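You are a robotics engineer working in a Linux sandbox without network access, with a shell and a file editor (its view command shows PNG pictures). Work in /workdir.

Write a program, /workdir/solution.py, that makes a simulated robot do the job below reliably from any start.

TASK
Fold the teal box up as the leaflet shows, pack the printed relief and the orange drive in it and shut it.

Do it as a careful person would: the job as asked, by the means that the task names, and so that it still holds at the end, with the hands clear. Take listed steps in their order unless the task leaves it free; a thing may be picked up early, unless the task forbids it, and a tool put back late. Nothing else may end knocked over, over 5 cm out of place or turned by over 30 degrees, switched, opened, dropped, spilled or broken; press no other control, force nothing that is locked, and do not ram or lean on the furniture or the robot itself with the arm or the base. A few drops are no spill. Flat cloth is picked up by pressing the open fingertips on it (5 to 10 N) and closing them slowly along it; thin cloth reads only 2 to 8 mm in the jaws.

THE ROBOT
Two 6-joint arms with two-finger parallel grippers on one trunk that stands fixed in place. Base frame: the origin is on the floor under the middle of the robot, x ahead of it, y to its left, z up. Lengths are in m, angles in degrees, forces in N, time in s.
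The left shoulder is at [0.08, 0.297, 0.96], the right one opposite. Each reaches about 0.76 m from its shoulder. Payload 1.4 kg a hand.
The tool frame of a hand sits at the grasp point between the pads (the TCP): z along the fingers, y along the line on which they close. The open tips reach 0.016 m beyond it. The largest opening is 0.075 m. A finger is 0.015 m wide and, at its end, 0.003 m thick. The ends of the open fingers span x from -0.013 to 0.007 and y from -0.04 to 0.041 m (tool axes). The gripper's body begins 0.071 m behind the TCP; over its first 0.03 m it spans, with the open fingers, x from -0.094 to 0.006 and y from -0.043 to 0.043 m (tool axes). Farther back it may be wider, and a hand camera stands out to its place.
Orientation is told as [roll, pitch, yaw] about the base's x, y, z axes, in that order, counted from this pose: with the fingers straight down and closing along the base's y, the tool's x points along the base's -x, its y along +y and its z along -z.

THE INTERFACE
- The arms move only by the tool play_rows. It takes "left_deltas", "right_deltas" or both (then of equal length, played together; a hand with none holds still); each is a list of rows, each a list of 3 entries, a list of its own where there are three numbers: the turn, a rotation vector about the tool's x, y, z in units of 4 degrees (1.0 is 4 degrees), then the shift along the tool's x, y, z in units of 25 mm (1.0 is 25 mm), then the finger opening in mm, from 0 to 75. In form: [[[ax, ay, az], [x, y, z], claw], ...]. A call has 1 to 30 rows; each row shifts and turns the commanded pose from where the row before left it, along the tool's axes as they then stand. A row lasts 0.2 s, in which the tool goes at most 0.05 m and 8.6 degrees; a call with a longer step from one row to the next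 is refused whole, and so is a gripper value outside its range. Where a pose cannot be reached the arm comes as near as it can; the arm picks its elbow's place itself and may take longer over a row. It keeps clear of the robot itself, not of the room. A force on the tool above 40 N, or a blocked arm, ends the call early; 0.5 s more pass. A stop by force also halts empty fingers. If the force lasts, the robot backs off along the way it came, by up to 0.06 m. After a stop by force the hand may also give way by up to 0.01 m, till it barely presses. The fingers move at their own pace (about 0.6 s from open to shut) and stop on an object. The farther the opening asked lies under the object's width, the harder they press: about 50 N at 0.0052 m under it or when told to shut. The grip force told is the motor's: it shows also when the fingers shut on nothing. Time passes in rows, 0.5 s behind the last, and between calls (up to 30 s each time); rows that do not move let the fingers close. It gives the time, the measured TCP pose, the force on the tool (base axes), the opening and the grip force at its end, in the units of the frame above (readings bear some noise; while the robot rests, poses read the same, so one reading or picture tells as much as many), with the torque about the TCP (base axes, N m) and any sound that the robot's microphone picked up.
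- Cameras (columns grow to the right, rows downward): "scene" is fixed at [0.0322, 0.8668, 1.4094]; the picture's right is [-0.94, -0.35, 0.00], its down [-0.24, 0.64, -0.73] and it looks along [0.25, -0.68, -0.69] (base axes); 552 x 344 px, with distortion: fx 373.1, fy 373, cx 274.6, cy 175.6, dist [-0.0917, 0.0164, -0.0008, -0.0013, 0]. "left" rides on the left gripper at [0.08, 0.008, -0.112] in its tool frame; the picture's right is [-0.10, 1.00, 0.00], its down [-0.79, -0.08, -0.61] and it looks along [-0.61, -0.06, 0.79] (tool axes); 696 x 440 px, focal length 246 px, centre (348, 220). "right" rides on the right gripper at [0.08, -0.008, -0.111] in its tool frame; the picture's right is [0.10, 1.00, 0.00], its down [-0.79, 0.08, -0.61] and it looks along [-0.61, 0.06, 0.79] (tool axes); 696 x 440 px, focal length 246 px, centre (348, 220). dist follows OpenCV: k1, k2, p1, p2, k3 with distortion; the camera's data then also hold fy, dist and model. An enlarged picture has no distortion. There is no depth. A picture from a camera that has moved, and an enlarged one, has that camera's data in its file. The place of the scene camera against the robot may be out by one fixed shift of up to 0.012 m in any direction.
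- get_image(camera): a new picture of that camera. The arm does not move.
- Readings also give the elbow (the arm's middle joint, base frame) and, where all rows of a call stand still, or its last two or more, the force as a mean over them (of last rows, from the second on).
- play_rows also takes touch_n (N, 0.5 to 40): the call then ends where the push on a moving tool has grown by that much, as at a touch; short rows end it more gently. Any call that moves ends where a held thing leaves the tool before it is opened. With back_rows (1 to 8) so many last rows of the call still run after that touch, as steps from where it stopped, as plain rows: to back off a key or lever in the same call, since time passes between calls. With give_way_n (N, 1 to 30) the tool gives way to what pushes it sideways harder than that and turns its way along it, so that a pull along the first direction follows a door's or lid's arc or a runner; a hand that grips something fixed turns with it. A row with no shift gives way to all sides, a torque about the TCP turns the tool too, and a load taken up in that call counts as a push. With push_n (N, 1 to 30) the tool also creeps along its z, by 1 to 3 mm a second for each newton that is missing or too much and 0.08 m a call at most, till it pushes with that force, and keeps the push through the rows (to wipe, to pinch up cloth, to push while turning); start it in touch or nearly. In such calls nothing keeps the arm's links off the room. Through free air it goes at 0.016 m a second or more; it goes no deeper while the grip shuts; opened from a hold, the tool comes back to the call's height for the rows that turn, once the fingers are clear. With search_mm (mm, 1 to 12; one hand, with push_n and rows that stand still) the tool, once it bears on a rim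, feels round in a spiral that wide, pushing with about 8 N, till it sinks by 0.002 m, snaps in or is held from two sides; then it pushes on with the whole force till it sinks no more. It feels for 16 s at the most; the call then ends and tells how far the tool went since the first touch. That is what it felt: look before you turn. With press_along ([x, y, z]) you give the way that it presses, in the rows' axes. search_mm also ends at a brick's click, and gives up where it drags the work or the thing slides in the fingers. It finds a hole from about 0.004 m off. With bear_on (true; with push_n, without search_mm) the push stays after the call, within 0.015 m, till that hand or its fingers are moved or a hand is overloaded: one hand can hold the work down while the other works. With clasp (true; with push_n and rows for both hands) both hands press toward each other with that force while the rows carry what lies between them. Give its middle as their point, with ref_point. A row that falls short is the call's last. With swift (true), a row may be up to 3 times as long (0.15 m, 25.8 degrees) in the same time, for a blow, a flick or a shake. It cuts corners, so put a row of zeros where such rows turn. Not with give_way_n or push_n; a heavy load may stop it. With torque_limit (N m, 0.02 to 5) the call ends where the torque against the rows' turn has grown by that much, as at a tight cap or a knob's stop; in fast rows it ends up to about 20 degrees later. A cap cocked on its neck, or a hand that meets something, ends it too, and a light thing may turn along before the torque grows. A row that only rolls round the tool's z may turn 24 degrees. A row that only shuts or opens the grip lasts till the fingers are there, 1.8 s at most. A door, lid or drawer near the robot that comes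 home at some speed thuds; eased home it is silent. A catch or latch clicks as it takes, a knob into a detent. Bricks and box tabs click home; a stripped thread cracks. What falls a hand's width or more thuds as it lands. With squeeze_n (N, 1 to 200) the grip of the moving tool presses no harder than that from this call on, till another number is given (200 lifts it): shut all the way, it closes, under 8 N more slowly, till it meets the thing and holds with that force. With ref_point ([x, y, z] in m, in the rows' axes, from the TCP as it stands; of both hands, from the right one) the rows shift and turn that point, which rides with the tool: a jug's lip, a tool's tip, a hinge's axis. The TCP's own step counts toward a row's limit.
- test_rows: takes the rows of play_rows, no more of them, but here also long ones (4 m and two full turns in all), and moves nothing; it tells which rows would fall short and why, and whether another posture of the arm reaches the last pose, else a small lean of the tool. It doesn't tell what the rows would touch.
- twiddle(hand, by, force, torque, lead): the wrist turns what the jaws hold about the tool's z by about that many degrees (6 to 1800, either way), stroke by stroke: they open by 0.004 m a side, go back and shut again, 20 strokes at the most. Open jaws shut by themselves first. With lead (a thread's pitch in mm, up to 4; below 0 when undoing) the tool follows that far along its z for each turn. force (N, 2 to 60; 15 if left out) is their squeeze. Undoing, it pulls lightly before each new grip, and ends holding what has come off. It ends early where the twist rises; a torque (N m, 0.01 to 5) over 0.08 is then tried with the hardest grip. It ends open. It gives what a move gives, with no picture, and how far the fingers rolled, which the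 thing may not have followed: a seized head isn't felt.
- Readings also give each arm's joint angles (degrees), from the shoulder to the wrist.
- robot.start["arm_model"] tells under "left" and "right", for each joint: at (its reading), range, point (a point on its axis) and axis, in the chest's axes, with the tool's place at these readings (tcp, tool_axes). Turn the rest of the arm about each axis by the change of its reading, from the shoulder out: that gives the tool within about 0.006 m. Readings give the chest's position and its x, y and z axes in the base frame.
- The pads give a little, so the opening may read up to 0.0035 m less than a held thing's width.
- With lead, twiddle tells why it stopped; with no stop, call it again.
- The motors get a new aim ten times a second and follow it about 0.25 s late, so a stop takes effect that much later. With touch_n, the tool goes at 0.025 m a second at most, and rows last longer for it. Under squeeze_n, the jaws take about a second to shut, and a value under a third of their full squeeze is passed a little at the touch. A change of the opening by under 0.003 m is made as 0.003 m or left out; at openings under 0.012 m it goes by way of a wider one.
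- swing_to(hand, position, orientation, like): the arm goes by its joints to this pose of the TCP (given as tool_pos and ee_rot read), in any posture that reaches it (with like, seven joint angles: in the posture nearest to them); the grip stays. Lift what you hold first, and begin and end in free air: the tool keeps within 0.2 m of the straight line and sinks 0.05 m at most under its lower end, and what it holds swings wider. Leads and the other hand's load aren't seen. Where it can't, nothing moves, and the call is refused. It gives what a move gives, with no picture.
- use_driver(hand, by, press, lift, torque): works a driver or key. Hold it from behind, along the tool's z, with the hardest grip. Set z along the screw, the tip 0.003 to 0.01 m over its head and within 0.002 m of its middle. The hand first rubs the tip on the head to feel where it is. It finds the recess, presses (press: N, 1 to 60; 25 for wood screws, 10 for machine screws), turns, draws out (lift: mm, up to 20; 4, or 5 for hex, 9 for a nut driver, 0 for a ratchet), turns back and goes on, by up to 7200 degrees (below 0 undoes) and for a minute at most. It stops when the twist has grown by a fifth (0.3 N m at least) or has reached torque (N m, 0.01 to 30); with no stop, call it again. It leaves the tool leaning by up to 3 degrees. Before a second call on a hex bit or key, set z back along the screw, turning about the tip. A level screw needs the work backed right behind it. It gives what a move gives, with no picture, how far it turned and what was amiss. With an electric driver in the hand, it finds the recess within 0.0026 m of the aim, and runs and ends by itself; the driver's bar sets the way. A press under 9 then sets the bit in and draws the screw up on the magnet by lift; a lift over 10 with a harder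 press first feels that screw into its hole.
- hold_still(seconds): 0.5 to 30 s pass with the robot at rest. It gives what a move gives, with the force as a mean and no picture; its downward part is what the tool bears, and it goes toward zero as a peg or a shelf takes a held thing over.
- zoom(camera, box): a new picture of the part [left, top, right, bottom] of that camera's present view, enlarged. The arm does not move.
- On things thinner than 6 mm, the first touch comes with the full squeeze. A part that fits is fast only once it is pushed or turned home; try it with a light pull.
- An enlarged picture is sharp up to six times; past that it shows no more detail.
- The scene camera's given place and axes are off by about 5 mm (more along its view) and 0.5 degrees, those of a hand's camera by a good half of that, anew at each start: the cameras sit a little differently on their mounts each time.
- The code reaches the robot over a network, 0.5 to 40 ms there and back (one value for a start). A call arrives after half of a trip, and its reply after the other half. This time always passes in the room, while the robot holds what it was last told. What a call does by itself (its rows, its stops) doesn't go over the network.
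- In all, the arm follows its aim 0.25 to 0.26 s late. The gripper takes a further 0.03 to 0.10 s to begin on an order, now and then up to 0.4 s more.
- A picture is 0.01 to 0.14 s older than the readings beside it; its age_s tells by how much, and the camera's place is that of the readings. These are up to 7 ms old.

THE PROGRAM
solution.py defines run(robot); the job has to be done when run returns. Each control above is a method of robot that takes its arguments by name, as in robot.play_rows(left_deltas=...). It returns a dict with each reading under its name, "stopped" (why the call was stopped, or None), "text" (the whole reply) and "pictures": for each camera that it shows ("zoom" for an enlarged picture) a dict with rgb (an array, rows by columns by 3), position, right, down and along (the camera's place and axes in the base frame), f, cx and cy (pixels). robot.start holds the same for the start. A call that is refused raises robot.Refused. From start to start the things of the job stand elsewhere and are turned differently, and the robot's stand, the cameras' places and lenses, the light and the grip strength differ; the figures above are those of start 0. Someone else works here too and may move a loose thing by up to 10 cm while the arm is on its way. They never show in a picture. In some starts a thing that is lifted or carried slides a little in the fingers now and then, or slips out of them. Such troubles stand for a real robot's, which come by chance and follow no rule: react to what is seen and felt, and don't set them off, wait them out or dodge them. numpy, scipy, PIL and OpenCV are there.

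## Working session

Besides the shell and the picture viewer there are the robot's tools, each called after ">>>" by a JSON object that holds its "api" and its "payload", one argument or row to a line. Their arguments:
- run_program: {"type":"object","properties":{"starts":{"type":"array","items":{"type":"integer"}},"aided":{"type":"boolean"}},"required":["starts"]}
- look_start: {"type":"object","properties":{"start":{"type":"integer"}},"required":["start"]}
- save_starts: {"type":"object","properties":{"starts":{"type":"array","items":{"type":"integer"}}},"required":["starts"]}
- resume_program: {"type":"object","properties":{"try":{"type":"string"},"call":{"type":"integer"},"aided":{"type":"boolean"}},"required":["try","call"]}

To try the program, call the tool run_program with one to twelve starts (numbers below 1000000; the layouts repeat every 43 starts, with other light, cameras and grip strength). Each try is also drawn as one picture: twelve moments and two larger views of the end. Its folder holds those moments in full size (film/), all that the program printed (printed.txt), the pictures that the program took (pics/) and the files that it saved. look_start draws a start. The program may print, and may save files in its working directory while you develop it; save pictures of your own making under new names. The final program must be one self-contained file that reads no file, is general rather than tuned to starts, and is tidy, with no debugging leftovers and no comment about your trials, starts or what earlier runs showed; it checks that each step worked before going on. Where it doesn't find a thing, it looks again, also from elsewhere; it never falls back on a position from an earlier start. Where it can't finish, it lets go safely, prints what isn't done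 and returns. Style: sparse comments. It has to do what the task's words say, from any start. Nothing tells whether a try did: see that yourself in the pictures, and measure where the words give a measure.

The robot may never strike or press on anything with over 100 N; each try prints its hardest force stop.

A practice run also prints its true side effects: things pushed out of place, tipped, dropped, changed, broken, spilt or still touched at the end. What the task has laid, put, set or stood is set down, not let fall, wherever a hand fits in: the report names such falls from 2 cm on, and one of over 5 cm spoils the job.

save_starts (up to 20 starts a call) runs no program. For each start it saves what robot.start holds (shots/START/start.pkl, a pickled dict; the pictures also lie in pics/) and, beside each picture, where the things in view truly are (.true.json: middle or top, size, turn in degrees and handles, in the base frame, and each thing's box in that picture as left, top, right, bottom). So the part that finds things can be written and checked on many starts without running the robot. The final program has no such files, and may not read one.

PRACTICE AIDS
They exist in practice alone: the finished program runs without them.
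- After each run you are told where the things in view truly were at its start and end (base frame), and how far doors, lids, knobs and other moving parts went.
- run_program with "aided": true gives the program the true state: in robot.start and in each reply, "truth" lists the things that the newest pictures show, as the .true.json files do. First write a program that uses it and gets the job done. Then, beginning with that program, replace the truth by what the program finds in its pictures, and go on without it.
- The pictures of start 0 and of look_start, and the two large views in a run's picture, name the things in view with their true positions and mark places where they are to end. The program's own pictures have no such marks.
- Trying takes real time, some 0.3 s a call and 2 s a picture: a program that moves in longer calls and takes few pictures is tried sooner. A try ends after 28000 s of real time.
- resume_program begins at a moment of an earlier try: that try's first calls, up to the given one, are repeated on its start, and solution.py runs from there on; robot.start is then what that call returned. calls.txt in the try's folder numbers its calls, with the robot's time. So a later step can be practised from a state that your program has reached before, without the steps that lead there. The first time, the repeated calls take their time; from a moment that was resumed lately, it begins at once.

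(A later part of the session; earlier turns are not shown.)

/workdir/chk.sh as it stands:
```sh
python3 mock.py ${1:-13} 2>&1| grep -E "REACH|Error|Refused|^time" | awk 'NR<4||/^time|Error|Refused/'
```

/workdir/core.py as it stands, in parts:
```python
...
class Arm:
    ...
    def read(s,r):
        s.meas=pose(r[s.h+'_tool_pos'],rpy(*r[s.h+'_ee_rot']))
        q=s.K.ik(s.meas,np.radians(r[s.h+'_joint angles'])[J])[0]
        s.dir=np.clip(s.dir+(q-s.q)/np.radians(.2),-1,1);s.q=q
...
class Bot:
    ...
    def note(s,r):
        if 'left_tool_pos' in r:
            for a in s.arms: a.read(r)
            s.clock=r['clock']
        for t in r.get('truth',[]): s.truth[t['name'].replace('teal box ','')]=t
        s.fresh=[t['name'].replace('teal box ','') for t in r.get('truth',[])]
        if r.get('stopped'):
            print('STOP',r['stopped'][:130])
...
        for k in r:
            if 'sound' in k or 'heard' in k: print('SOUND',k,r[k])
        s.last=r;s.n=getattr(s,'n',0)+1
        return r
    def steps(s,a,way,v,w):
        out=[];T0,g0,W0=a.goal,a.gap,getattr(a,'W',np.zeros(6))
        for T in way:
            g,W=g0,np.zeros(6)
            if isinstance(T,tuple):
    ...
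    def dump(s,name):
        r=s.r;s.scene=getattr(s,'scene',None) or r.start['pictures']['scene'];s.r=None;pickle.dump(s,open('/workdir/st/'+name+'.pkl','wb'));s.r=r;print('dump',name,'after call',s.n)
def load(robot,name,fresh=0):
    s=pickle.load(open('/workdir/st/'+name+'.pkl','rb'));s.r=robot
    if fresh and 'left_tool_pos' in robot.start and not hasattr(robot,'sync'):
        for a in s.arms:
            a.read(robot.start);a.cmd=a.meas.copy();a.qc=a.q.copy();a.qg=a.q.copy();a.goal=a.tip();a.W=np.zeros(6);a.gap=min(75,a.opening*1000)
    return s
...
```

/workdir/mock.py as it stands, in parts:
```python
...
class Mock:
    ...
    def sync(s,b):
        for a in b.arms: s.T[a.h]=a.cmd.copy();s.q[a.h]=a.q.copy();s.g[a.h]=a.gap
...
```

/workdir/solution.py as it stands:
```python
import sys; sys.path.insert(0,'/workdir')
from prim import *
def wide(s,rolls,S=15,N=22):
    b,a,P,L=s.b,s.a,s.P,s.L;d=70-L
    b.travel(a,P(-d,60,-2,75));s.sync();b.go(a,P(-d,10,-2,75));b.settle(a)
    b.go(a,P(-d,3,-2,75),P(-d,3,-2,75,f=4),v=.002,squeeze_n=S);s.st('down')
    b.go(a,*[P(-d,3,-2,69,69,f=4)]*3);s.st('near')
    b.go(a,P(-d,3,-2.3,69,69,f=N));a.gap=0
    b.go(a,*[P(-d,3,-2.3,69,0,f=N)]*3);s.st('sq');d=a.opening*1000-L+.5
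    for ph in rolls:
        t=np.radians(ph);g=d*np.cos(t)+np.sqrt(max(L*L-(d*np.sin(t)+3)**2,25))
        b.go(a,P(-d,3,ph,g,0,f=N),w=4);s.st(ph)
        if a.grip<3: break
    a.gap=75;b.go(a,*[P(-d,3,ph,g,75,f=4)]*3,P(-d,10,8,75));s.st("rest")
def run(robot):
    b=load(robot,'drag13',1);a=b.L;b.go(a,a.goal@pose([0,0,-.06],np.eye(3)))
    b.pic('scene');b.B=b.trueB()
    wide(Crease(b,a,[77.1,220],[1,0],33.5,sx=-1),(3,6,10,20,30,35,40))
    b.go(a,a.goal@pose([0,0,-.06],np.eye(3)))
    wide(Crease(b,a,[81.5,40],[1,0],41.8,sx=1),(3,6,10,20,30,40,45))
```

```bash
cd /workdir; python3 - <<'E'
s=open('core.py').read()
s=s.replace("""        s.last=r;s.n=getattr(s,'n',0)+1
        return r""","""        s.n=getattr(s,'n',0)+1
        if not hasattr(s.r,'sync'):
            d={k:v for k,v in s.__dict__.items() if k not in('r','last')}
            if d.get('scene'): d['scene']=dict(d['scene'],rgb=None)
            pickle.dump(d,open('state%d.pkl'%s.n,'wb'))
        return r""")
s+='''
def back(robot,run,n):
    import glob
    s=Bot.__new__(Bot);s.__dict__=pickle.load(open(glob.glob('/workdir/runs/%03d_*/state%d.pkl'%(run,n))[0],'rb'));s.r=robot
    if hasattr(robot,'sync'): robot.sync(s)
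    return s
'''
open('core.py','w').write(s)
E
sed -i "s/b=load(robot,'drag13',1);/b=load(robot,'drag13',1);b.n=62;/" solution.py; sh chk.sh
```

```text
time 36.899999999999984
```

>>> {"api": "resume_program", "payload": {
  "try": "runs/031_start13",
  "call": 62,
  "aided": true
}}

```text
start 13: the program ran to its end; ended at 152 s after 34 calls; force stops 3, the hardest at 46 N; side effects: scan box is still touched; picture: runs/032_start13/film.png
truly, at the start (base frame, m): teal box middle [0.419, 0.055, 0.741], turned -10.0 degrees; printed relief middle [0.403, -0.168, 0.752], turned 171.0 degrees; teal box inside top [0.419, 0.056, 0.743], turned -10.0 degrees; orange drive middle [0.538, -0.239, 0.749], turned 114.0 degrees; teal box left side middle [0.317, 0.073, 0.741], turned to 0.0 degrees (shut 90.0, open 0.0); teal box left back ear middle [0.337, 0.179, 0.741], turned to 0.0 degrees (shut 90.0, open 0.0); teal box left front ear middle [0.298, -0.035, 0.741], turned to -0.0 degrees (shut 90.0, open 0.0); teal box back wall middle [0.438, 0.161, 0.741], turned to -0.0 degrees (shut 90.0, open 0.0); teal box front wall middle [0.399, -0.052, 0.741], turned to -0.0 degrees (shut 90.0, open 0.0); teal box wall top middle [0.395, -0.076, 0.741], turned to 0.0 degrees (shut 90.0, open 0.0); teal box inner wall middle [0.39, -0.1, 0.741], turned to 0.0 degrees (shut 90.0, open 0.0); teal box right side middle [0.52, 0.036, 0.741], turned to 0.0 degrees (shut 90.0, open 0.0); teal box left lid wing middle [0.365, 0.282, 0.741], turned to 0.0 degrees (shut 90.0, open 0.0); teal box right back ear middle [0.539, 0.142, 0.741], turned to 0.0 degrees (shut 90.0, open 0.0); teal box lid middle [0.457, 0.262, 0.741], turned to 0.0 degrees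 (shut 90.0, open 0.0); teal box right front ear middle [0.5, -0.072, 0.741], turned to -0.0 degrees (shut 90.0, open 0.0)
truly, at the end (base frame, m): teal box middle [0.409, 0.1, 0.741], turned -12.0 degrees; printed relief middle [0.403, -0.168, 0.752], turned 171.0 degrees; teal box inside top [0.41, 0.102, 0.743], turned -12.0 degrees; orange drive middle [0.538, -0.239, 0.749], turned 114.0 degrees; teal box right side middle [0.51, 0.079, 0.743], turned to 4.1 degrees (shut 90.0, open 0.0); teal box right back ear middle [0.532, 0.184, 0.743], turned to 0.3 degrees (shut 90.0, open 0.0); teal box back wall middle [0.432, 0.206, 0.742], turned to 0.1 degrees (shut 90.0, open 0.0); teal box right front ear middle [0.487, -0.029, 0.743], turned to 0.1 degrees (shut 90.0, open 0.0); teal box right lid wing middle [0.545, 0.29, 0.742], turned to 3.2 degrees (shut 90.0, open 0.0); teal box front wall middle [0.387, -0.006, 0.742], turned to 0.3 degrees (shut 90.0, open 0.0); teal box lid middle [0.453, 0.307, 0.742], turned to -0.1 degrees (shut 90.0, open 0.0); teal box left side middle [0.308, 0.122, 0.742], turned to 0.4 degrees (shut 90.0, open 0.0); teal box left back ear middle [0.331, 0.227, 0.742], turned to 0.3 degrees (shut 90.0, open 0.0); teal box wall top middle [0.382, -0.03, 0.742], turned to 0.0 degrees (shut 90.0, open 0.0); teal box inner wall middle [0.377, -0.054, 0.742], turned to 0.0 degrees (shut 90.0, open 0.0); teal box left lid wing middle [0.362, 0.329, 0.742], turned to 0.1 degrees (shut 90.0, open 0.0)
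truly, parts that move: teal box left side turns from 90 (shut) to 0 (open) degrees: 0 at the start, 0 to 0.4 on the way, 0.4 at the end; teal box left back ear turns from 90 (shut) to 0 (open) degrees: 0 at the start, 0 to 0.3 on the way, 0.3 at the end; teal box left front ear turns from 90 (shut) to 0 (open) degrees: -0 at the start, -0 to 0.3 on the way, 0.3 at the end; teal box back wall turns from 90 (shut) to 0 (open) degrees: -0 at the start, -0.5 to 0.7 on the way, 0.1 at the end; teal box front wall turns from 90 (shut) to 0 (open) degrees: -0 at the start, -0 to 0.4 on the way, 0.3 at the end; teal box wall top turns from 90 (shut) to 0 (open) degrees: 0 at the start, 0 to 0 on the way, 0 at the end; teal box inner wall turns from 90 (shut) to 0 (open) degrees: 0 at the start, 0 to 0 on the way, 0 at the end; teal box right side turns from 90 (shut) to 0 (open) degrees: 0 at the start, 0 to 14.8 on the way, 4.1 at the end
down in [93.4  2.6] out [117.5   3.7] roll 1 F [ 2.5 -1.4  7. ] gap 74.7 0 rs=4 rlw=3 | box [0.375, 0.109, 0.741] -13.0
near in [94.   2.2] out [116.4   3.1] roll 1 F [-0.2 -0.7  6.3] gap 69.9 0 rs=4 rlw=3 | box [0.375, 0.109, 0.741] -13.0
sq in [104.9   5.1] out [115.3   5.6] roll 1 F [-4.2 -2.  20.7] gap 33.4 10 rs=4 rlw=3 | box [0.375, 0.109, 0.741] -13.0
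3 in [105.5   5.3] out [114.3   5.7] roll 1 F [-4.  -2.6 21.5] gap 28.5 9 rs=4 rlw=3 | box [0.375, 0.109, 0.741] -13.0
6 in [106.9   5.8] out [109.7   6. ] roll 2 F [-3.2 -4.5 21.1] gap 9.9 0 rs=4 rlw=3 | box [0.375, 0.109, 0.741] -13.0
rest in [98.8  1.3] out [120.8  13.9] roll 10 F [-3.5  1.  -0.9] gap 75.0 0 rs=4 rlw=3 | box [0.375, 0.109, 0.741] -13.0
down in [-104.8   -2.1] out [-48.5  -1.5] roll 0 F [-7.3 -5.3 28.5] gap 75.0 0 rs=4 rlw=3 | box [0.376, 0.11, 0.741] -13.0
near in [-105.2   -2.2] out [-53.4  -1.5] roll 1 F [-7.2 -2.3 24.5] gap 69.2 0 rs=4 rlw=3 | box [0.377, 0.109, 0.741] -13.0
STOP stopped in row 3 (left hand): the force on the tool passed its limit at 46 N (the readings are from after the stop); the commanded
sq in [-63.2   7.9] out [-35.9   3.8] roll -8 F [-7.8  0.8 28.1] gap 27.6 0 rs=4 rlw=3 | box [0.399, 0.102, 0.741] -12.0
3 in [-34.    3.7] out [-34.    3.7] roll -5 F [-2.9 -0.3 27.3] gap 0.0 44 rs=4 rlw=3 | box [0.399, 0.102, 0.741] -12.0
6 in [-33.5   3.6] out [-33.5   3.6] roll -1 F [-3.4 -0.5 28.8] gap 0.0 44 rs=4 rlw=3 | box [0.399, 0.102, 0.741] -12.0
10 in [-33.8   3.1] out [-33.8   3.1] roll 3 F [-4.6 -0.5 28.8] gap 0.0 44 rs=4 rlw=3 | box [0.399, 0.102, 0.741] -12.0
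20 in [-34.8  -0.5] out [-34.8  -0.5] roll 12 F [-5.2  0.4 30.1] gap 0.0 43 rs=4 rlw=3 | box [0.399, 0.102, 0.741] -12.0
30 in [-35.3  -1.3] out [-35.3  -1.3] roll 23 F [-10.3   1.4  34.5] gap 0.0 44 rs=4 rlw=3 | box [0.399, 0.102, 0.741] -12.0
STOP stopped in row 3 (left hand): the force on the tool passed its limit at 46 N (the readings are from after the stop); the commanded
40 in [-33.1   2.9] out [-33.1   2.9] roll 30 F [0.6 0.1 3.3] gap 0.0 0 rs=4 rlw=3 | box [0.401, 0.103, 0.741] -12.0
rest in [-34.1   1.1] out [40.6  6.5] roll 4 F [-2.2  1.4  2.3] gap 75.0 0 rs=4 rlw=3 | box [0.409, 0.1, 0.741] -12.0
```

```bash
cd /workdir; sed -i "s/not hasattr(robot,'sync')/type(robot).__name__!='Mock'/; s/not hasattr(s.r,'sync')/type(s.r).__name__!='Mock'/; s/if hasattr(robot,'sync')/if type(robot).__name__=='Mock'/" core.py; grep -n "Mock" core.py | cut -c1-120; sh chk.sh
```

```text
75:        if type(s.r).__name__!='Mock':
167:    if fresh and 'left_tool_pos' in robot.start and type(robot).__name__!='Mock':
177:    if type(robot).__name__=='Mock': robot.sync(s)
time 36.899999999999984
```

>>> {"api": "resume_program", "payload": {
  "try": "runs/031_start13",
  "call": 62,
  "aided": true
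}}

```text
start 13: the program ran to its end; ended at 170 s after 39 calls; force stops 0; side effects: scan box is still touched; picture: runs/033_start13/film.png
truly, at the start (base frame, m): teal box middle [0.419, 0.055, 0.741], turned -10.0 degrees; printed relief middle [0.403, -0.168, 0.752], turned 171.0 degrees; teal box inside top [0.419, 0.056, 0.743], turned -10.0 degrees; orange drive middle [0.538, -0.239, 0.749], turned 114.0 degrees; teal box left side middle [0.317, 0.073, 0.741], turned to 0.0 degrees (shut 90.0, open 0.0); teal box left back ear middle [0.337, 0.179, 0.741], turned to 0.0 degrees (shut 90.0, open 0.0); teal box left front ear middle [0.298, -0.035, 0.741], turned to -0.0 degrees (shut 90.0, open 0.0); teal box back wall middle [0.438, 0.161, 0.741], turned to -0.0 degrees (shut 90.0, open 0.0); teal box front wall middle [0.399, -0.052, 0.741], turned to -0.0 degrees (shut 90.0, open 0.0); teal box wall top middle [0.395, -0.076, 0.741], turned to 0.0 degrees (shut 90.0, open 0.0); teal box inner wall middle [0.39, -0.1, 0.741], turned to 0.0 degrees (shut 90.0, open 0.0); teal box right side middle [0.52, 0.036, 0.741], turned to 0.0 degrees (shut 90.0, open 0.0); teal box left lid wing middle [0.365, 0.282, 0.741], turned to 0.0 degrees (shut 90.0, open 0.0); teal box right back ear middle [0.539, 0.142, 0.741], turned to 0.0 degrees (shut 90.0, open 0.0); teal box lid middle [0.457, 0.262, 0.741], turned to 0.0 degrees (shut 90.0, open 0.0); teal box right front ear middle [0.5, -0.072, 0.741], turned to -0.0 degrees (shut 90.0, open 0.0)
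truly, at the end (base frame, m): teal box middle [0.344, 0.109, 0.741], turned -9.0 degrees; printed relief middle [0.403, -0.168, 0.752], turned 171.0 degrees; teal box inside top [0.344, 0.111, 0.743], turned -9.0 degrees; orange drive middle [0.538, -0.239, 0.749], turned 114.0 degrees; teal box right side middle [0.444, 0.093, 0.75], turned to 22.3 degrees (shut 90.0, open 0.0); teal box right back ear middle [0.46, 0.2, 0.75], turned to 0.4 degrees (shut 90.0, open 0.0); teal box back wall middle [0.36, 0.216, 0.741], turned to 0.0 degrees (shut 90.0, open 0.0); teal box right front ear middle [0.427, -0.016, 0.75], turned to 0.1 degrees (shut 90.0, open 0.0); teal box right lid wing middle [0.466, 0.307, 0.75], turned to 30.3 degrees (shut 90.0, open 0.0); teal box front wall middle [0.327, 0.002, 0.742], turned to 0.3 degrees (shut 90.0, open 0.0); teal box lid middle [0.376, 0.318, 0.741], turned to 0.0 degrees (shut 90.0, open 0.0); teal box wall top middle [0.324, -0.023, 0.742], turned to 0.0 degrees (shut 90.0, open 0.0); teal box left side middle [0.242, 0.124, 0.742], turned to 0.3 degrees (shut 90.0, open 0.0); teal box left back ear middle [0.258, 0.231, 0.742], turned to 0.2 degrees (shut 90.0, open 0.0); teal box inner wall middle [0.32, -0.047, 0.742], turned to 0.0 degrees (shut 90.0, open 0.0); teal box left lid wing middle [0.284, 0.335, 0.742], turned to 0.3 degrees (shut 90.0, open 0.0)
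truly, parts that move: teal box left side turns from 90 (shut) to 0 (open) degrees: 0 at the start, 0 to 0.3 on the way, 0.3 at the end; teal box left back ear turns from 90 (shut) to 0 (open) degrees: 0 at the start, 0 to 0.3 on the way, 0.2 at the end; teal box left front ear turns from 90 (shut) to 0 (open) degrees: -0 at the start, -0 to 0.2 on the way, 0.2 at the end; teal box back wall turns from 90 (shut) to 0 (open) degrees: -0 at the start, -1.1 to 0.4 on the way, 0 at the end; teal box front wall turns from 90 (shut) to 0 (open) degrees: -0 at the start, -0 to 0.4 on the way, 0.3 at the end; teal box wall top turns from 90 (shut) to 0 (open) degrees: 0 at the start, 0 to 0 on the way, 0 at the end; teal box inner wall turns from 90 (shut) to 0 (open) degrees: 0 at the start, 0 to 0 on the way, 0 at the end; teal box right side turns from 90 (shut) to 0 (open) degrees: 0 at the start, 0 to 45.3 on the way, 22.3 at the end
l -2 F [1.2 0.2 5.5] gap 68.8 1 rs=4 rlw=4 | box [0.375, 0.109, 0.742] -13.0
sq in [-29.5   2.6] out [38.8  0.1] roll -2 F [-1.9  2.  23.4] gap 68.4 14 rs=4 rlw=3 | box [0.375, 0.109, 0.742] -13.0
3 in [-29.6   2.5] out [38.1  6.2] roll 3 F [ 2.5  0.  23.7] gap 67.8 11 rs=4 rlw=13 | box [0.375, 0.109, 0.742] -13.0
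6 in [-29.2   2.9] out [37.8 10.2] roll 6 F [ 1.8 -0.6 22. ] gap 67.4 9 rs=4 rlw=19 | box [0.375, 0.109, 0.742] -13.0
10 in [-29.1   2.6] out [36.4 13.8] roll 10 F [ 1.8 -0.2 23. ] gap 66.5 12 rs=4 rlw=26 | box [0.375, 0.109, 0.742] -13.0
20 in [-30.3   2.3] out [27.3 23.5] roll 20 F [ 0.3  0.7 21.1] gap 61.4 10 rs=4 rlw=48 | box [0.375, 0.109, 0.742] -13.0
30 in [-21.    2.2] out [22.8 27.9] roll 30 F [ 0.2  1.8 22.1] gap 50.9 4 bw=-1 rs=4 lid=1 rlw=60 | box [0.373, 0.109, 0.742] -12.0
STOP stopped in row 2 (left hand): the arm was blocked (hand on something outside); the commanded pose is now the measured one
35 in [4.1 7.5] out [28.4 26. ] roll 37 F [-0.6 -1.3  0.8] gap 30.6 0 rs=4 lf=1 rlw=30 | box [0.368, 0.107, 0.742] -10.0
rest in [-17.4   1.4] out [57.1  8. ] roll 5 F [-2.3  0.6  0.1] gap 75.0 0 rs=4 lf=1 rlw=30 | box [0.363, 0.109, 0.742] -8.0
down in [-31.6   3.6] out [43.1 -1.1] roll -4 F [-0.8 -0.2  8.4] gap 74.9 0 rs=4 rlw=30 | box [0.362, 0.109, 0.742] -8.0
near in [-26.4   2.2] out [42.3 -0.9] roll -3 F [3.4 0.2 6.4] gap 68.8 0 rs=4 rlw=30 | box [0.362, 0.109, 0.741] -8.0
sq in [-25.3   3.5] out [41.9  0.7] roll -2 F [-0.3  0.3 25. ] gap 67.3 16 rs=4 rlw=30 | box [0.363, 0.109, 0.741] -8.0
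3 in [-27.1   2.4] out [39.7  5. ] roll 2 F [ 2.2 -0.4 25.2] gap 66.9 14 rs=11 rlw=30 | box [0.363, 0.109, 0.741] -8.0
6 in [-27.    2.4] out [39.5  8.1] roll 5 F [ 2.8 -0.9 25.8] gap 66.7 13 rs=14 rlw=30 | box [0.363, 0.109, 0.741] -8.0
10 in [-26.3   3.1] out [38.9 14. ] roll 10 F [ 2.3  0.9 24.3] gap 66.1 9 rs=21 rlw=30 | box [0.363, 0.109, 0.741] -8.0
20 in [-27.   3.] out [33.1 23.9] roll 19 F [ 1.6 -0.4 26.1] gap 63.6 12 rs=37 rlw=30 | box [0.363, 0.109, 0.741] -8.0
30 in [-16.7   3.3] out [29.3 29.5] roll 30 F [ 3.5  0.5 21.6] gap 53.0 6 rs=45 rlw=30 | box [0.357, 0.109, 0.741] -8.0
STOP stopped in row 3 (left hand): the arm was blocked (hand on something outside); the commanded pose is now the measured one
40 in [-0.2 12.4] out [12.8 23.8] roll 41 F [0.7 0.  2.4] gap 17.3 0 rs=22 rlw=30 | box [0.355, 0.109, 0.741] -8.0
rest in [-17.5   1.8] out [56.9  8.6] roll 5 F [-2.   0.2  1.6] gap 74.7 0 rs=22 rlw=30 | box [0.344, 0.109, 0.741] -9.0
```

```bash
cd /workdir; ls
```

```text
__pycache__
cal1.pkl
cal1.py
cal2.py
cal3.py
chk.sh
core.py
dev0.py
flatfit.py
geo0.py
kin.py
maps.py
maps2.py
mock.py
mont.py
pics
prim.py
rect0.py
runs
shots
solution.py
st
start0
tab.py
v
```

```bash
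cd /workdir; cat kin.py core.py prim.py
```

```text
import numpy as np
from scipy.spatial.transform import Rotation as Rot
R0=np.diag([-1.,1,-1])
def rpy(r,p,y): return Rot.from_euler('xyz',[r,p,y],degrees=True).as_matrix()@R0
def pose(p,R):
    T=np.eye(4);T[:3,:3]=R;T[:3,3]=p;return T
def rot(axis,a):
    x,y,z=axis;K=np.array([[0,-z,y],[z,0,-x],[-y,x,0]])
    return np.eye(3)+np.sin(a)*K+(1-np.cos(a))*K@K
J=[0,1,3,4,5,6]
class Kin:
    def __init__(s,start,h):
        m=start['arm_model'][h];C=np.array(start['chest axes']).T;c=np.array(start['chest position'])
        s.at=np.radians(m['at'])[J];s.rng=np.radians(m['range'])[J]
        s.pt=np.array(m['point'])[J]@C.T+c
        a=np.array(m['axis'])[J]@C.T;s.ax=a/np.linalg.norm(a,axis=1)[:,None]
        s.T=pose(C@m['tcp']+c,Rot.from_matrix(C@np.array(m['tool_axes']).T).as_matrix())
    def fk(s,q,full=False):
        R=np.eye(3);t=np.zeros(3);P=[];A=[]
        for i in range(6):
            P.append(R@s.pt[i]+t);A.append(R@s.ax[i])
            Ri=rot(s.ax[i],q[i]-s.at[i]);t=t+R@(s.pt[i]-Ri@s.pt[i]);R=R@Ri
        T=pose(t,R)@s.T
        return (T,np.array(P),np.array(A)) if full else T
    def ik(s,T,q):
        q=q.copy()
        for it in range(60):
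            F,P,A=s.fk(q,True)
            e=np.r_[T[:3,3]-F[:3,3],0.2*Rot.from_matrix(T[:3,:3]@F[:3,:3].T).as_rotvec()]
            if np.linalg.norm(e)<1e-5: break
            Jm=np.vstack([np.cross(A,F[:3,3]-P).T,0.2*A.T])
            d=np.linalg.solve(Jm.T@Jm+1e-5*np.eye(6),Jm.T@e)
            q=np.clip(q+d*min(1,0.4/np.abs(d).max()),s.rng[:,0],s.rng[:,1])
        return q,np.linalg.norm(e)
import numpy as np, cv2, pickle
from scipy.spatial.transform import Rotation as Rot
from scipy.optimize import least_squares
from kin import *
import flatfit as ff
from flatfit import camT, proj, dT
np.set_printoptions(linewidth=200,suppress=True,precision=1)
inv=np.linalg.inv
SAG=np.radians([0,.065,.08,.28,.35,0]); PLAY=np.radians([.14,.02,.02,.04,.07,.08]); LAG=np.radians([.13,.35,.3,.22,.2,.22])
KP=np.array([80,80,80,10,10,10.])
TIP=pose([0,0,.016],np.eye(3))
def rv(R): return Rot.from_matrix(R).as_rotvec()
def lg(T): return np.r_[T[:3,3],rv(T[:3,:3])]
def mix(A,B,t): return pose(A[:3,3]+t*(B[:3,3]-A[:3,3]),A[:3,:3]@Rot.from_rotvec(t*rv(A[:3,:3].T@B[:3,:3])).as_matrix())
def press(T,F,y=0): F=np.array(F,float);return np.r_[F,np.cross(T[:3,1]*y/1000,F)]
def unit(v): v=np.array(v,float); return v/np.linalg.norm(v)
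def frame(z,x=None,y=None):
    z=unit(z)
    if x is not None: y=unit(np.cross(z,x)); x=np.cross(y,z)
    else: x=unit(np.cross(y,z)); y=np.cross(z,x)
    return np.c_[x,y,z]
class Arm:
    def __init__(s,start,h):
        s.h=h;s.K=Kin(start,h);s.x=np.zeros(12);s.dir=np.zeros(6);s.q=s.K.at.copy()
        s.read(start);s.cmd=s.meas.copy();s.gap=min(75.,1000*start[h+'_finger_gap'])
        s.mount=inv(s.meas)@camT(start['pictures'][h]);s.goal=s.tip();s.qg=s.q.copy()
    def read(s,r):
        s.meas=pose(r[s.h+'_tool_pos'],rpy(*r[s.h+'_ee_rot']))
        q=s.K.ik(s.meas,np.radians(r[s.h+'_joint angles'])[J])[0]
        s.dir=np.clip(s.dir+(q-s.q)/np.radians(.2),-1,1);s.q=q
        s.force=np.array(r[s.h+'_wrist_force']);s.opening=r[s.h+'_finger_gap'];s.grip=r[s.h+'_grip_force']
    def grav(s,q):
        T,P,A=s.K.fk(q,True)
        c=np.vstack([(P[1:5]+P[2:6])/2,P[5]+T[:3,2]*0.04]);m=np.array([1.3,.9,.45,.35,.7])
        mc=np.cumsum((c*m[:,None])[::-1],0)[::-1];mm=np.cumsum(m[::-1])[::-1]
        arm=mc-mm[:,None]*P[1:]
        return np.r_[0,(np.cross(arm,[0,0,-9.81])*A[1:]).sum(1)]
    def flex(s):
        d=getattr(s,'qc',s.q)-s.q;tau=KP*np.sign(d)*np.maximum(np.abs(d)-LAG,0)
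        return s.q+SAG*(s.grav(s.q)-tau)-PLAY*s.dir
    def tip(s): return s.K.fk(s.flex()+s.x[:6])@TIP
    def cam(s,q=None,x=None):
        x=s.x if x is None else x
        return s.K.fk((s.flex() if q is None else q)+x[:6])@s.mount@dT(x[6:])
    def joints(s,T,q0=None):
        q,e=s.K.ik(T@inv(TIP),(s.qg if q0 is None else q0))
        q=q-s.x[:6]-SAG*s.grav(q)
        return q,e,np.degrees(np.minimum(q-s.K.rng[:,0],s.K.rng[:,1]-q).min())
    def solve(s,T):
        d=T[:3,3]-s.K.pt[0];az=np.arctan2(d[1],d[0]);x=-T[:3,0]
        best=None
        for j7 in (0,-1.5,1.5):
            r=s.joints(T,np.array([az,1.,1.4,.6,np.pi/2,j7]))
            if best is None or r[1]<best[1]: best=r
            if r[1]<1e-4: break
        return best
    def row(s,q,gap):
        s.qc=np.clip(q,s.K.rng[:,0],s.K.rng[:,1]);T=s.K.fk(s.qc);d=inv(s.cmd)@T;s.cmd=T
        return [(np.degrees(rv(d[:3,:3]))/4).tolist(),(d[:3,3]/.025).tolist(),float(np.clip(gap,0,75))]
class Bot:
    def __init__(s,robot):
        s.r=robot;s.L=Arm(robot.start,'left');s.R=Arm(robot.start,'right');s.arms=[s.L,s.R];s.truth={};s.obs=[];s.note(robot.start);s.n=0
    def note(s,r):
        if 'left_tool_pos' in r:
            for a in s.arms: a.read(r)
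            s.clock=r['clock']
        for t in r.get('truth',[]): s.truth[t['name'].replace('teal box ','')]=t
        s.fresh=[t['name'].replace('teal box ','') for t in r.get('truth',[])]
        if r.get('stopped'):
            print('STOP',r['stopped'][:130])
            for a in getattr(s,'moving',[]): a.cmd=a.meas.copy();a.qc=a.q.copy();a.goal=a.tip();a.qg=a.q.copy();a.W=np.zeros(6)
        for k in r:
            if 'sound' in k or 'heard' in k: print('SOUND',k,r[k])
        s.n=getattr(s,'n',0)+1
        if type(s.r).__name__!='Mock':
            d={k:v for k,v in s.__dict__.items() if k not in('r','last')}
            if d.get('scene'): d['scene']=dict(d['scene'],rgb=None)
            pickle.dump(d,open('state%d.pkl'%s.n,'wb'))
        return r
    def steps(s,a,way,v,w):
        out=[];T0,g0,W0=a.goal,a.gap,getattr(a,'W',np.zeros(6))
        for T in way:
            g,W=g0,np.zeros(6)
            if isinstance(T,tuple):
                if len(T)>2: W=T[2]
                g=g0 if T[1] is None else T[1];T=T[0]
            n=max(1,int(np.ceil(max(np.linalg.norm(T[:3,3]-T0[:3,3])/v,np.degrees(np.linalg.norm(rv(T0[:3,:3].T@T[:3,:3])))/w,np.linalg.norm(W[:3]-W0[:3])/5)-1e-6)))
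            out+=[(mix(T0,T,(i+1)/n),g0+(g-g0)*(i+1)/n,W0+(W-W0)*(i+1)/n) for i in range(n)];T0,g0,W0=T,g,W
        return out
    def play(s,ways,v=.03,w=7,lead=1.,**k):
        st={a:s.steps(a,way,v,w) for a,way in ways.items()};n=max(map(len,st.values()))
        rows={}
        for a,S in st.items():
            S=S+[S[-1]]*(n-len(S));rows[a]=[]
            for T,g,W in S:
                q,e,m=a.joints(T)
                if e>.002 or m<0: print('REACH',a.h,T[:3,3]*1000,'%.4f %.1f'%(e,m),np.degrees(q))
                if np.abs(q-a.qg).max()>1e-5: a.trim=lead*(LAG+PLAY)*np.tanh((q-a.qg)/np.radians(.15))
                a.qg=q;a.goal=T;a.gap=g;a.W=W
                F,P,A=a.K.fk(q+a.x[:6],True);a.bias=(np.cross(A,T[:3,3]-P)@W[:3]+A@W[3:])*(1/KP+np.r_[0,SAG[1:]])
                rows[a].append(a.row(q+getattr(a,'trim',0)+a.bias,g))
        s.moving=list(rows)
        for i in range(0,n,30):
            r=s.note(s.r.play_rows(**{a.h+'_deltas':R[i:i+30] for a,R in rows.items()},**k))
            if r.get('stopped'): break
        return r
    def travel(s,a,T,gap=None):
        if isinstance(T,tuple): T,gap=T[:2]
        q=a.solve(T)[0];n=int(np.abs(q-a.qg).max()/.05)+1;q0=a.qg
        way=[(a.K.fk(k+a.x[:6]+SAG*a.grav(k))@TIP,gap) for k in q0+np.linspace(0,1,n+1)[1:,None]*(q-q0)]
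        out=[];last=a.goal
        for i,(P,g) in enumerate(way):
            nxt=way[min(i+1,n-1)][0];d=lg(inv(last)@nxt)
            if i==n-1 or np.linalg.norm(d[:3])>.04 or np.linalg.norm(d[3:])>.122: out.append((P,g));last=P
        return s.play({a:out},v=.04)
    def go(s,a,*way,**k): return s.play({a:way},**k)
    def err(s,a): return (a.tip()[:3,3]-a.goal[:3,3])*1000
    def settle(s,a,tol=.8,n=4):
        for i in range(n):
            if np.linalg.norm(s.err(a))<tol: break
            F,P,A=a.K.fk(a.q,True);Jm=np.cross(A,a.goal[:3,3]-P).T
            d=a.qg-(a.q-PLAY*a.dir)
            a.trim=np.clip(a.trim+d,-.02,.02)
            s.note(s.r.play_rows(**{a.h+'_deltas':[a.row(a.qg+a.trim,a.gap)]}))
    def pic(s,c): return s.note(s.r.get_image(camera=c))['pictures'][c]
    def angles(s): return ' '.join('%s=%.0f'%(''.join(w[0] for w in k.split()) if k!='lid' else k,t['now']) for k,t in s.truth.items() if 'now' in t and abs(t['now'])>.5 and k in s.fresh)+' | box %s %s tilt %s'%(s.truth['teal box']['centre'],s.truth['teal box']['yaw'],s.truth['teal box']['tilt'])
    def trueB(s):
        t=s.truth['teal box'];return pose([*t['centre'][:2],.74],rot([0,0,1],np.radians(t['yaw'])))
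    def see(s,a):
        p=s.pic(a.h);f=ff.fit(p,inv(s.B)@a.cam())
        if f: s.obs.append((a,a.flex(),f));s.solve()
        return p,f
    def solve(s):
        def res(x):
            B=s.B@dT(np.r_[x[24:27],0,0,x[27]]);R=[]
            for a,q,f in s.obs:
                i=12*s.arms.index(a)
                R.append(np.linalg.cholesky(f['H']).T@lg(inv(f['T'])@inv(B)@a.cam(q,x[i:i+12]))/np.sqrt(f['n'])/.25)
            sd=np.r_[np.radians([1,1,1,2.5,2.5,2.5]),.002,.002,.003,[.004]*3]
            return np.r_[np.ravel(R),x[:12]/sd,x[12:24]/sd,(B[2,3]-.74)/.002]
        o=least_squares(res,np.r_[s.L.x,s.R.x,0,0,0,0],method='lm' if len(s.obs)>0 else 'trf');x=o.x
        s.L.x,s.R.x=x[:12],x[12:24];s.B=s.B@dT(np.r_[x[24:27],0,0,x[27]]);s.rms=np.sqrt((o.fun[:-25]**2).sum()/len(s.obs))*.25
        for a in s.arms: a.goal=a.K.fk(a.qg+a.x[:6]+SAG*a.grav(a.qg))@TIP
    def at(s,p,R): return s.B@pose(np.array(p)/1000,R)
    def loc(s,a): return (inv(s.B)@a.tip())[:3,3]*1000
    def calibrate(s,a):
        c=s.B[:3,3];sg=1 if a is s.L else -1
        for dp,(r,p,y) in (([-.12,0,.16],(0,0,-60)),([-.08,0,.10],(-25,-15,-20)),([-.05,0,.15],(0,0,0)),([-.08,0,.10],(25,-15,20)),([-.12,0,.12],(0,-10,60))):
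            P=c+dp+[0,sg*.02,0];az=np.degrees(np.arctan2(P[1]-sg*.3,P[0]-.06))
            R=rot([0,0,1],np.radians(az))@rpy(r,p,y)
            for i in range(30):
                q,e,m=a.joints(pose(P,R),a.K.at)
                if e<1e-3 and m>8 and q[2]>.5: break
                P=P-.01*np.array([np.cos(np.radians(az)),np.sin(np.radians(az)),0])
            s.go(a,pose(P,R),v=.04,w=7);p,f=s.see(a)
        print(a.h,'rms %.2f'%s.rms,np.degrees(a.x[:6]),a.x[6:9]*1000,'B',lg(inv(s.trueB())@s.B)[[0,1,2,5]]*[1000,1000,1000,57.3])
    def park(s,a): s.go(a,pose([.27,.42 if a is s.L else -.36,.93],rpy(0,0,0)),v=.04,w=7)
    def shot(s,p,w=46):
        c=s.r.start['pictures']['scene'] if not hasattr(s,'scene') else s.scene;s.scene=c
        x,y=proj(c,camT(c),np.array([p]))[0]
        x=np.clip(x,w,552-w);y=np.clip(y,w*.62,344-w*.62)
        return s.note(s.r.zoom(camera='scene',box=[int(x-w),int(y-w*.62),int(x+w),int(y+w*.62)]))
    def dump(s,name):
        r=s.r;s.scene=getattr(s,'scene',None) or r.start['pictures']['scene'];s.r=None;pickle.dump(s,open('/workdir/st/'+name+'.pkl','wb'));s.r=r;print('dump',name,'after call',s.n)
def load(robot,name,fresh=0):
    s=pickle.load(open('/workdir/st/'+name+'.pkl','rb'));s.r=robot
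    if fresh and 'left_tool_pos' in robot.start and type(robot).__name__!='Mock':
        for a in s.arms:
            a.read(robot.start);a.cmd=a.meas.copy();a.qc=a.q.copy();a.qg=a.q.copy();a.goal=a.tip();a.W=np.zeros(6);a.gap=min(75,a.opening*1000)
    return s
def tipzoom(b,a,w=110,cx=348,cy=185):
    return b.note(b.r.zoom(camera=a.h,box=[cx-w,int(cy-w*.632),cx+w,int(cy+w*.632)]))

def back(robot,run,n):
    import glob
    s=Bot.__new__(Bot);s.__dict__=pickle.load(open(glob.glob('/workdir/runs/%03d_*/state%d.pkl'%(run,n))[0],'rb'));s.r=robot
    if type(robot).__name__=='Mock': robot.sync(s)
    return s
from core import *
class Crease:
    def __init__(s,b,a,o,n,L,sx=1,lean=0):
        s.b,s.a,s.o,s.n,s.L,s.sx,s.lean=b,a,np.r_[o,0.],np.r_[n,0.],L,sx,lean
        s.t=np.cross([0,0,1],s.n)
    def P(s,u,z,phi,gap,cmd=None,f=0,both=0):
        t=np.radians(phi);c=s.n*np.cos(t)+[0,0,np.sin(t)]
        Rf=frame(s.n*np.sin(t)-[0,0,np.cos(t)],x=s.sx*s.t)@rot([0,1,0],-np.radians(s.lean))
        T=s.b.at(s.o+s.n*u+[0,0,z]+c*gap/2,Rf)
        return T,(gap if cmd is None else cmd),press(T,[0,0,-f],0 if both else -np.sign(Rf[:,1]@c)*gap/2)
    def st(s,tag=''):
        a=s.a;T=inv(s.b.trueB())@a.tip();y=T[:3,1]*np.sign(T[:3,1]@s.n);g=a.opening*1000;p=T[:3,3]*1000-s.o
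        f=lambda q:np.array([q@s.n,q[2]])
        print(tag,'in %s out %s roll %.0f F %s gap %.1f %.0f '%(f(p-y*g/2),f(p+y*g/2),np.degrees(np.arcsin(y[2])),a.force,g,a.grip)+s.b.angles()[:-7])
    def sync(s): s.b.B=s.b.trueB()
    def groove(s,roll,first):
        b,a,P,L=s.b,s.a,s.P,s.L;g=L+18
        if first: b.go(a,P(-10,60,-3,g))
        s.sync();b.go(a,P(-10,10,-3,g));b.settle(a)
        b.go(a,P(-10,3,-3,g,f=6,both=1),v=.004)
        b.go(a,P(-6,3,-3,g-8,f=6,both=1),P(-3,3,-3,g-14,f=6,both=1))
        a.gap=0;b.go(a,*[P(-1,3,-2,L-1,0,f=8,both=not first)]*5,squeeze_n=16);s.st('shut')
        g=a.opening*1000
        b.go(a,*[P(-1,3,0,g,0,f=14)]*2,squeeze_n=20)
        b.go(a,P(-1.5,3,roll,g,0,f=13),w=5);s.st('roll')
        a.gap=L+18;b.go(a,*[P(-2,3,roll,g,L+18,f=2)]*3,P(-10,12,roll/2,L+18),P(-12,12,0,L+18));s.st('rest')
    def sweep(s,end=140,hold=0):
        b,a,P,L=s.b,s.a,s.P,s.L;D=min(L+3,40);r=D*.5
        s.sync();b.go(a,P(-D,10,0,75));b.settle(a);b.go(a,P(-D,3,0,75,f=18),v=.004)
        b.go(a,*[P(-D,3,0,g,f=18) for g in np.arange(71,D+2,-4)],squeeze_n=30);s.st('up')
        way=[P(-D,3,ph,D*np.cos(np.radians(ph))+2,f=18) for ph in (7,14,21,28)]
        for th in range(125,end+1,7):
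            t=np.radians(th);x,z=D+r*np.cos(t)+1.5*np.sin(t),r*np.sin(t)-1.5-1.5*np.cos(t)
            way.append(P(-D,3,np.degrees(np.arctan2(z,x)),np.hypot(x,z),f=20))
        b.go(a,*way);s.st('over')
        for i in range(hold): b.note(b.r.hold_still(seconds=30))
        b.go(a,P(-D,3,28,D,f=10),P(-D,3,14,D+10,f=8),P(-D,8,5,70));s.st('rest')
```

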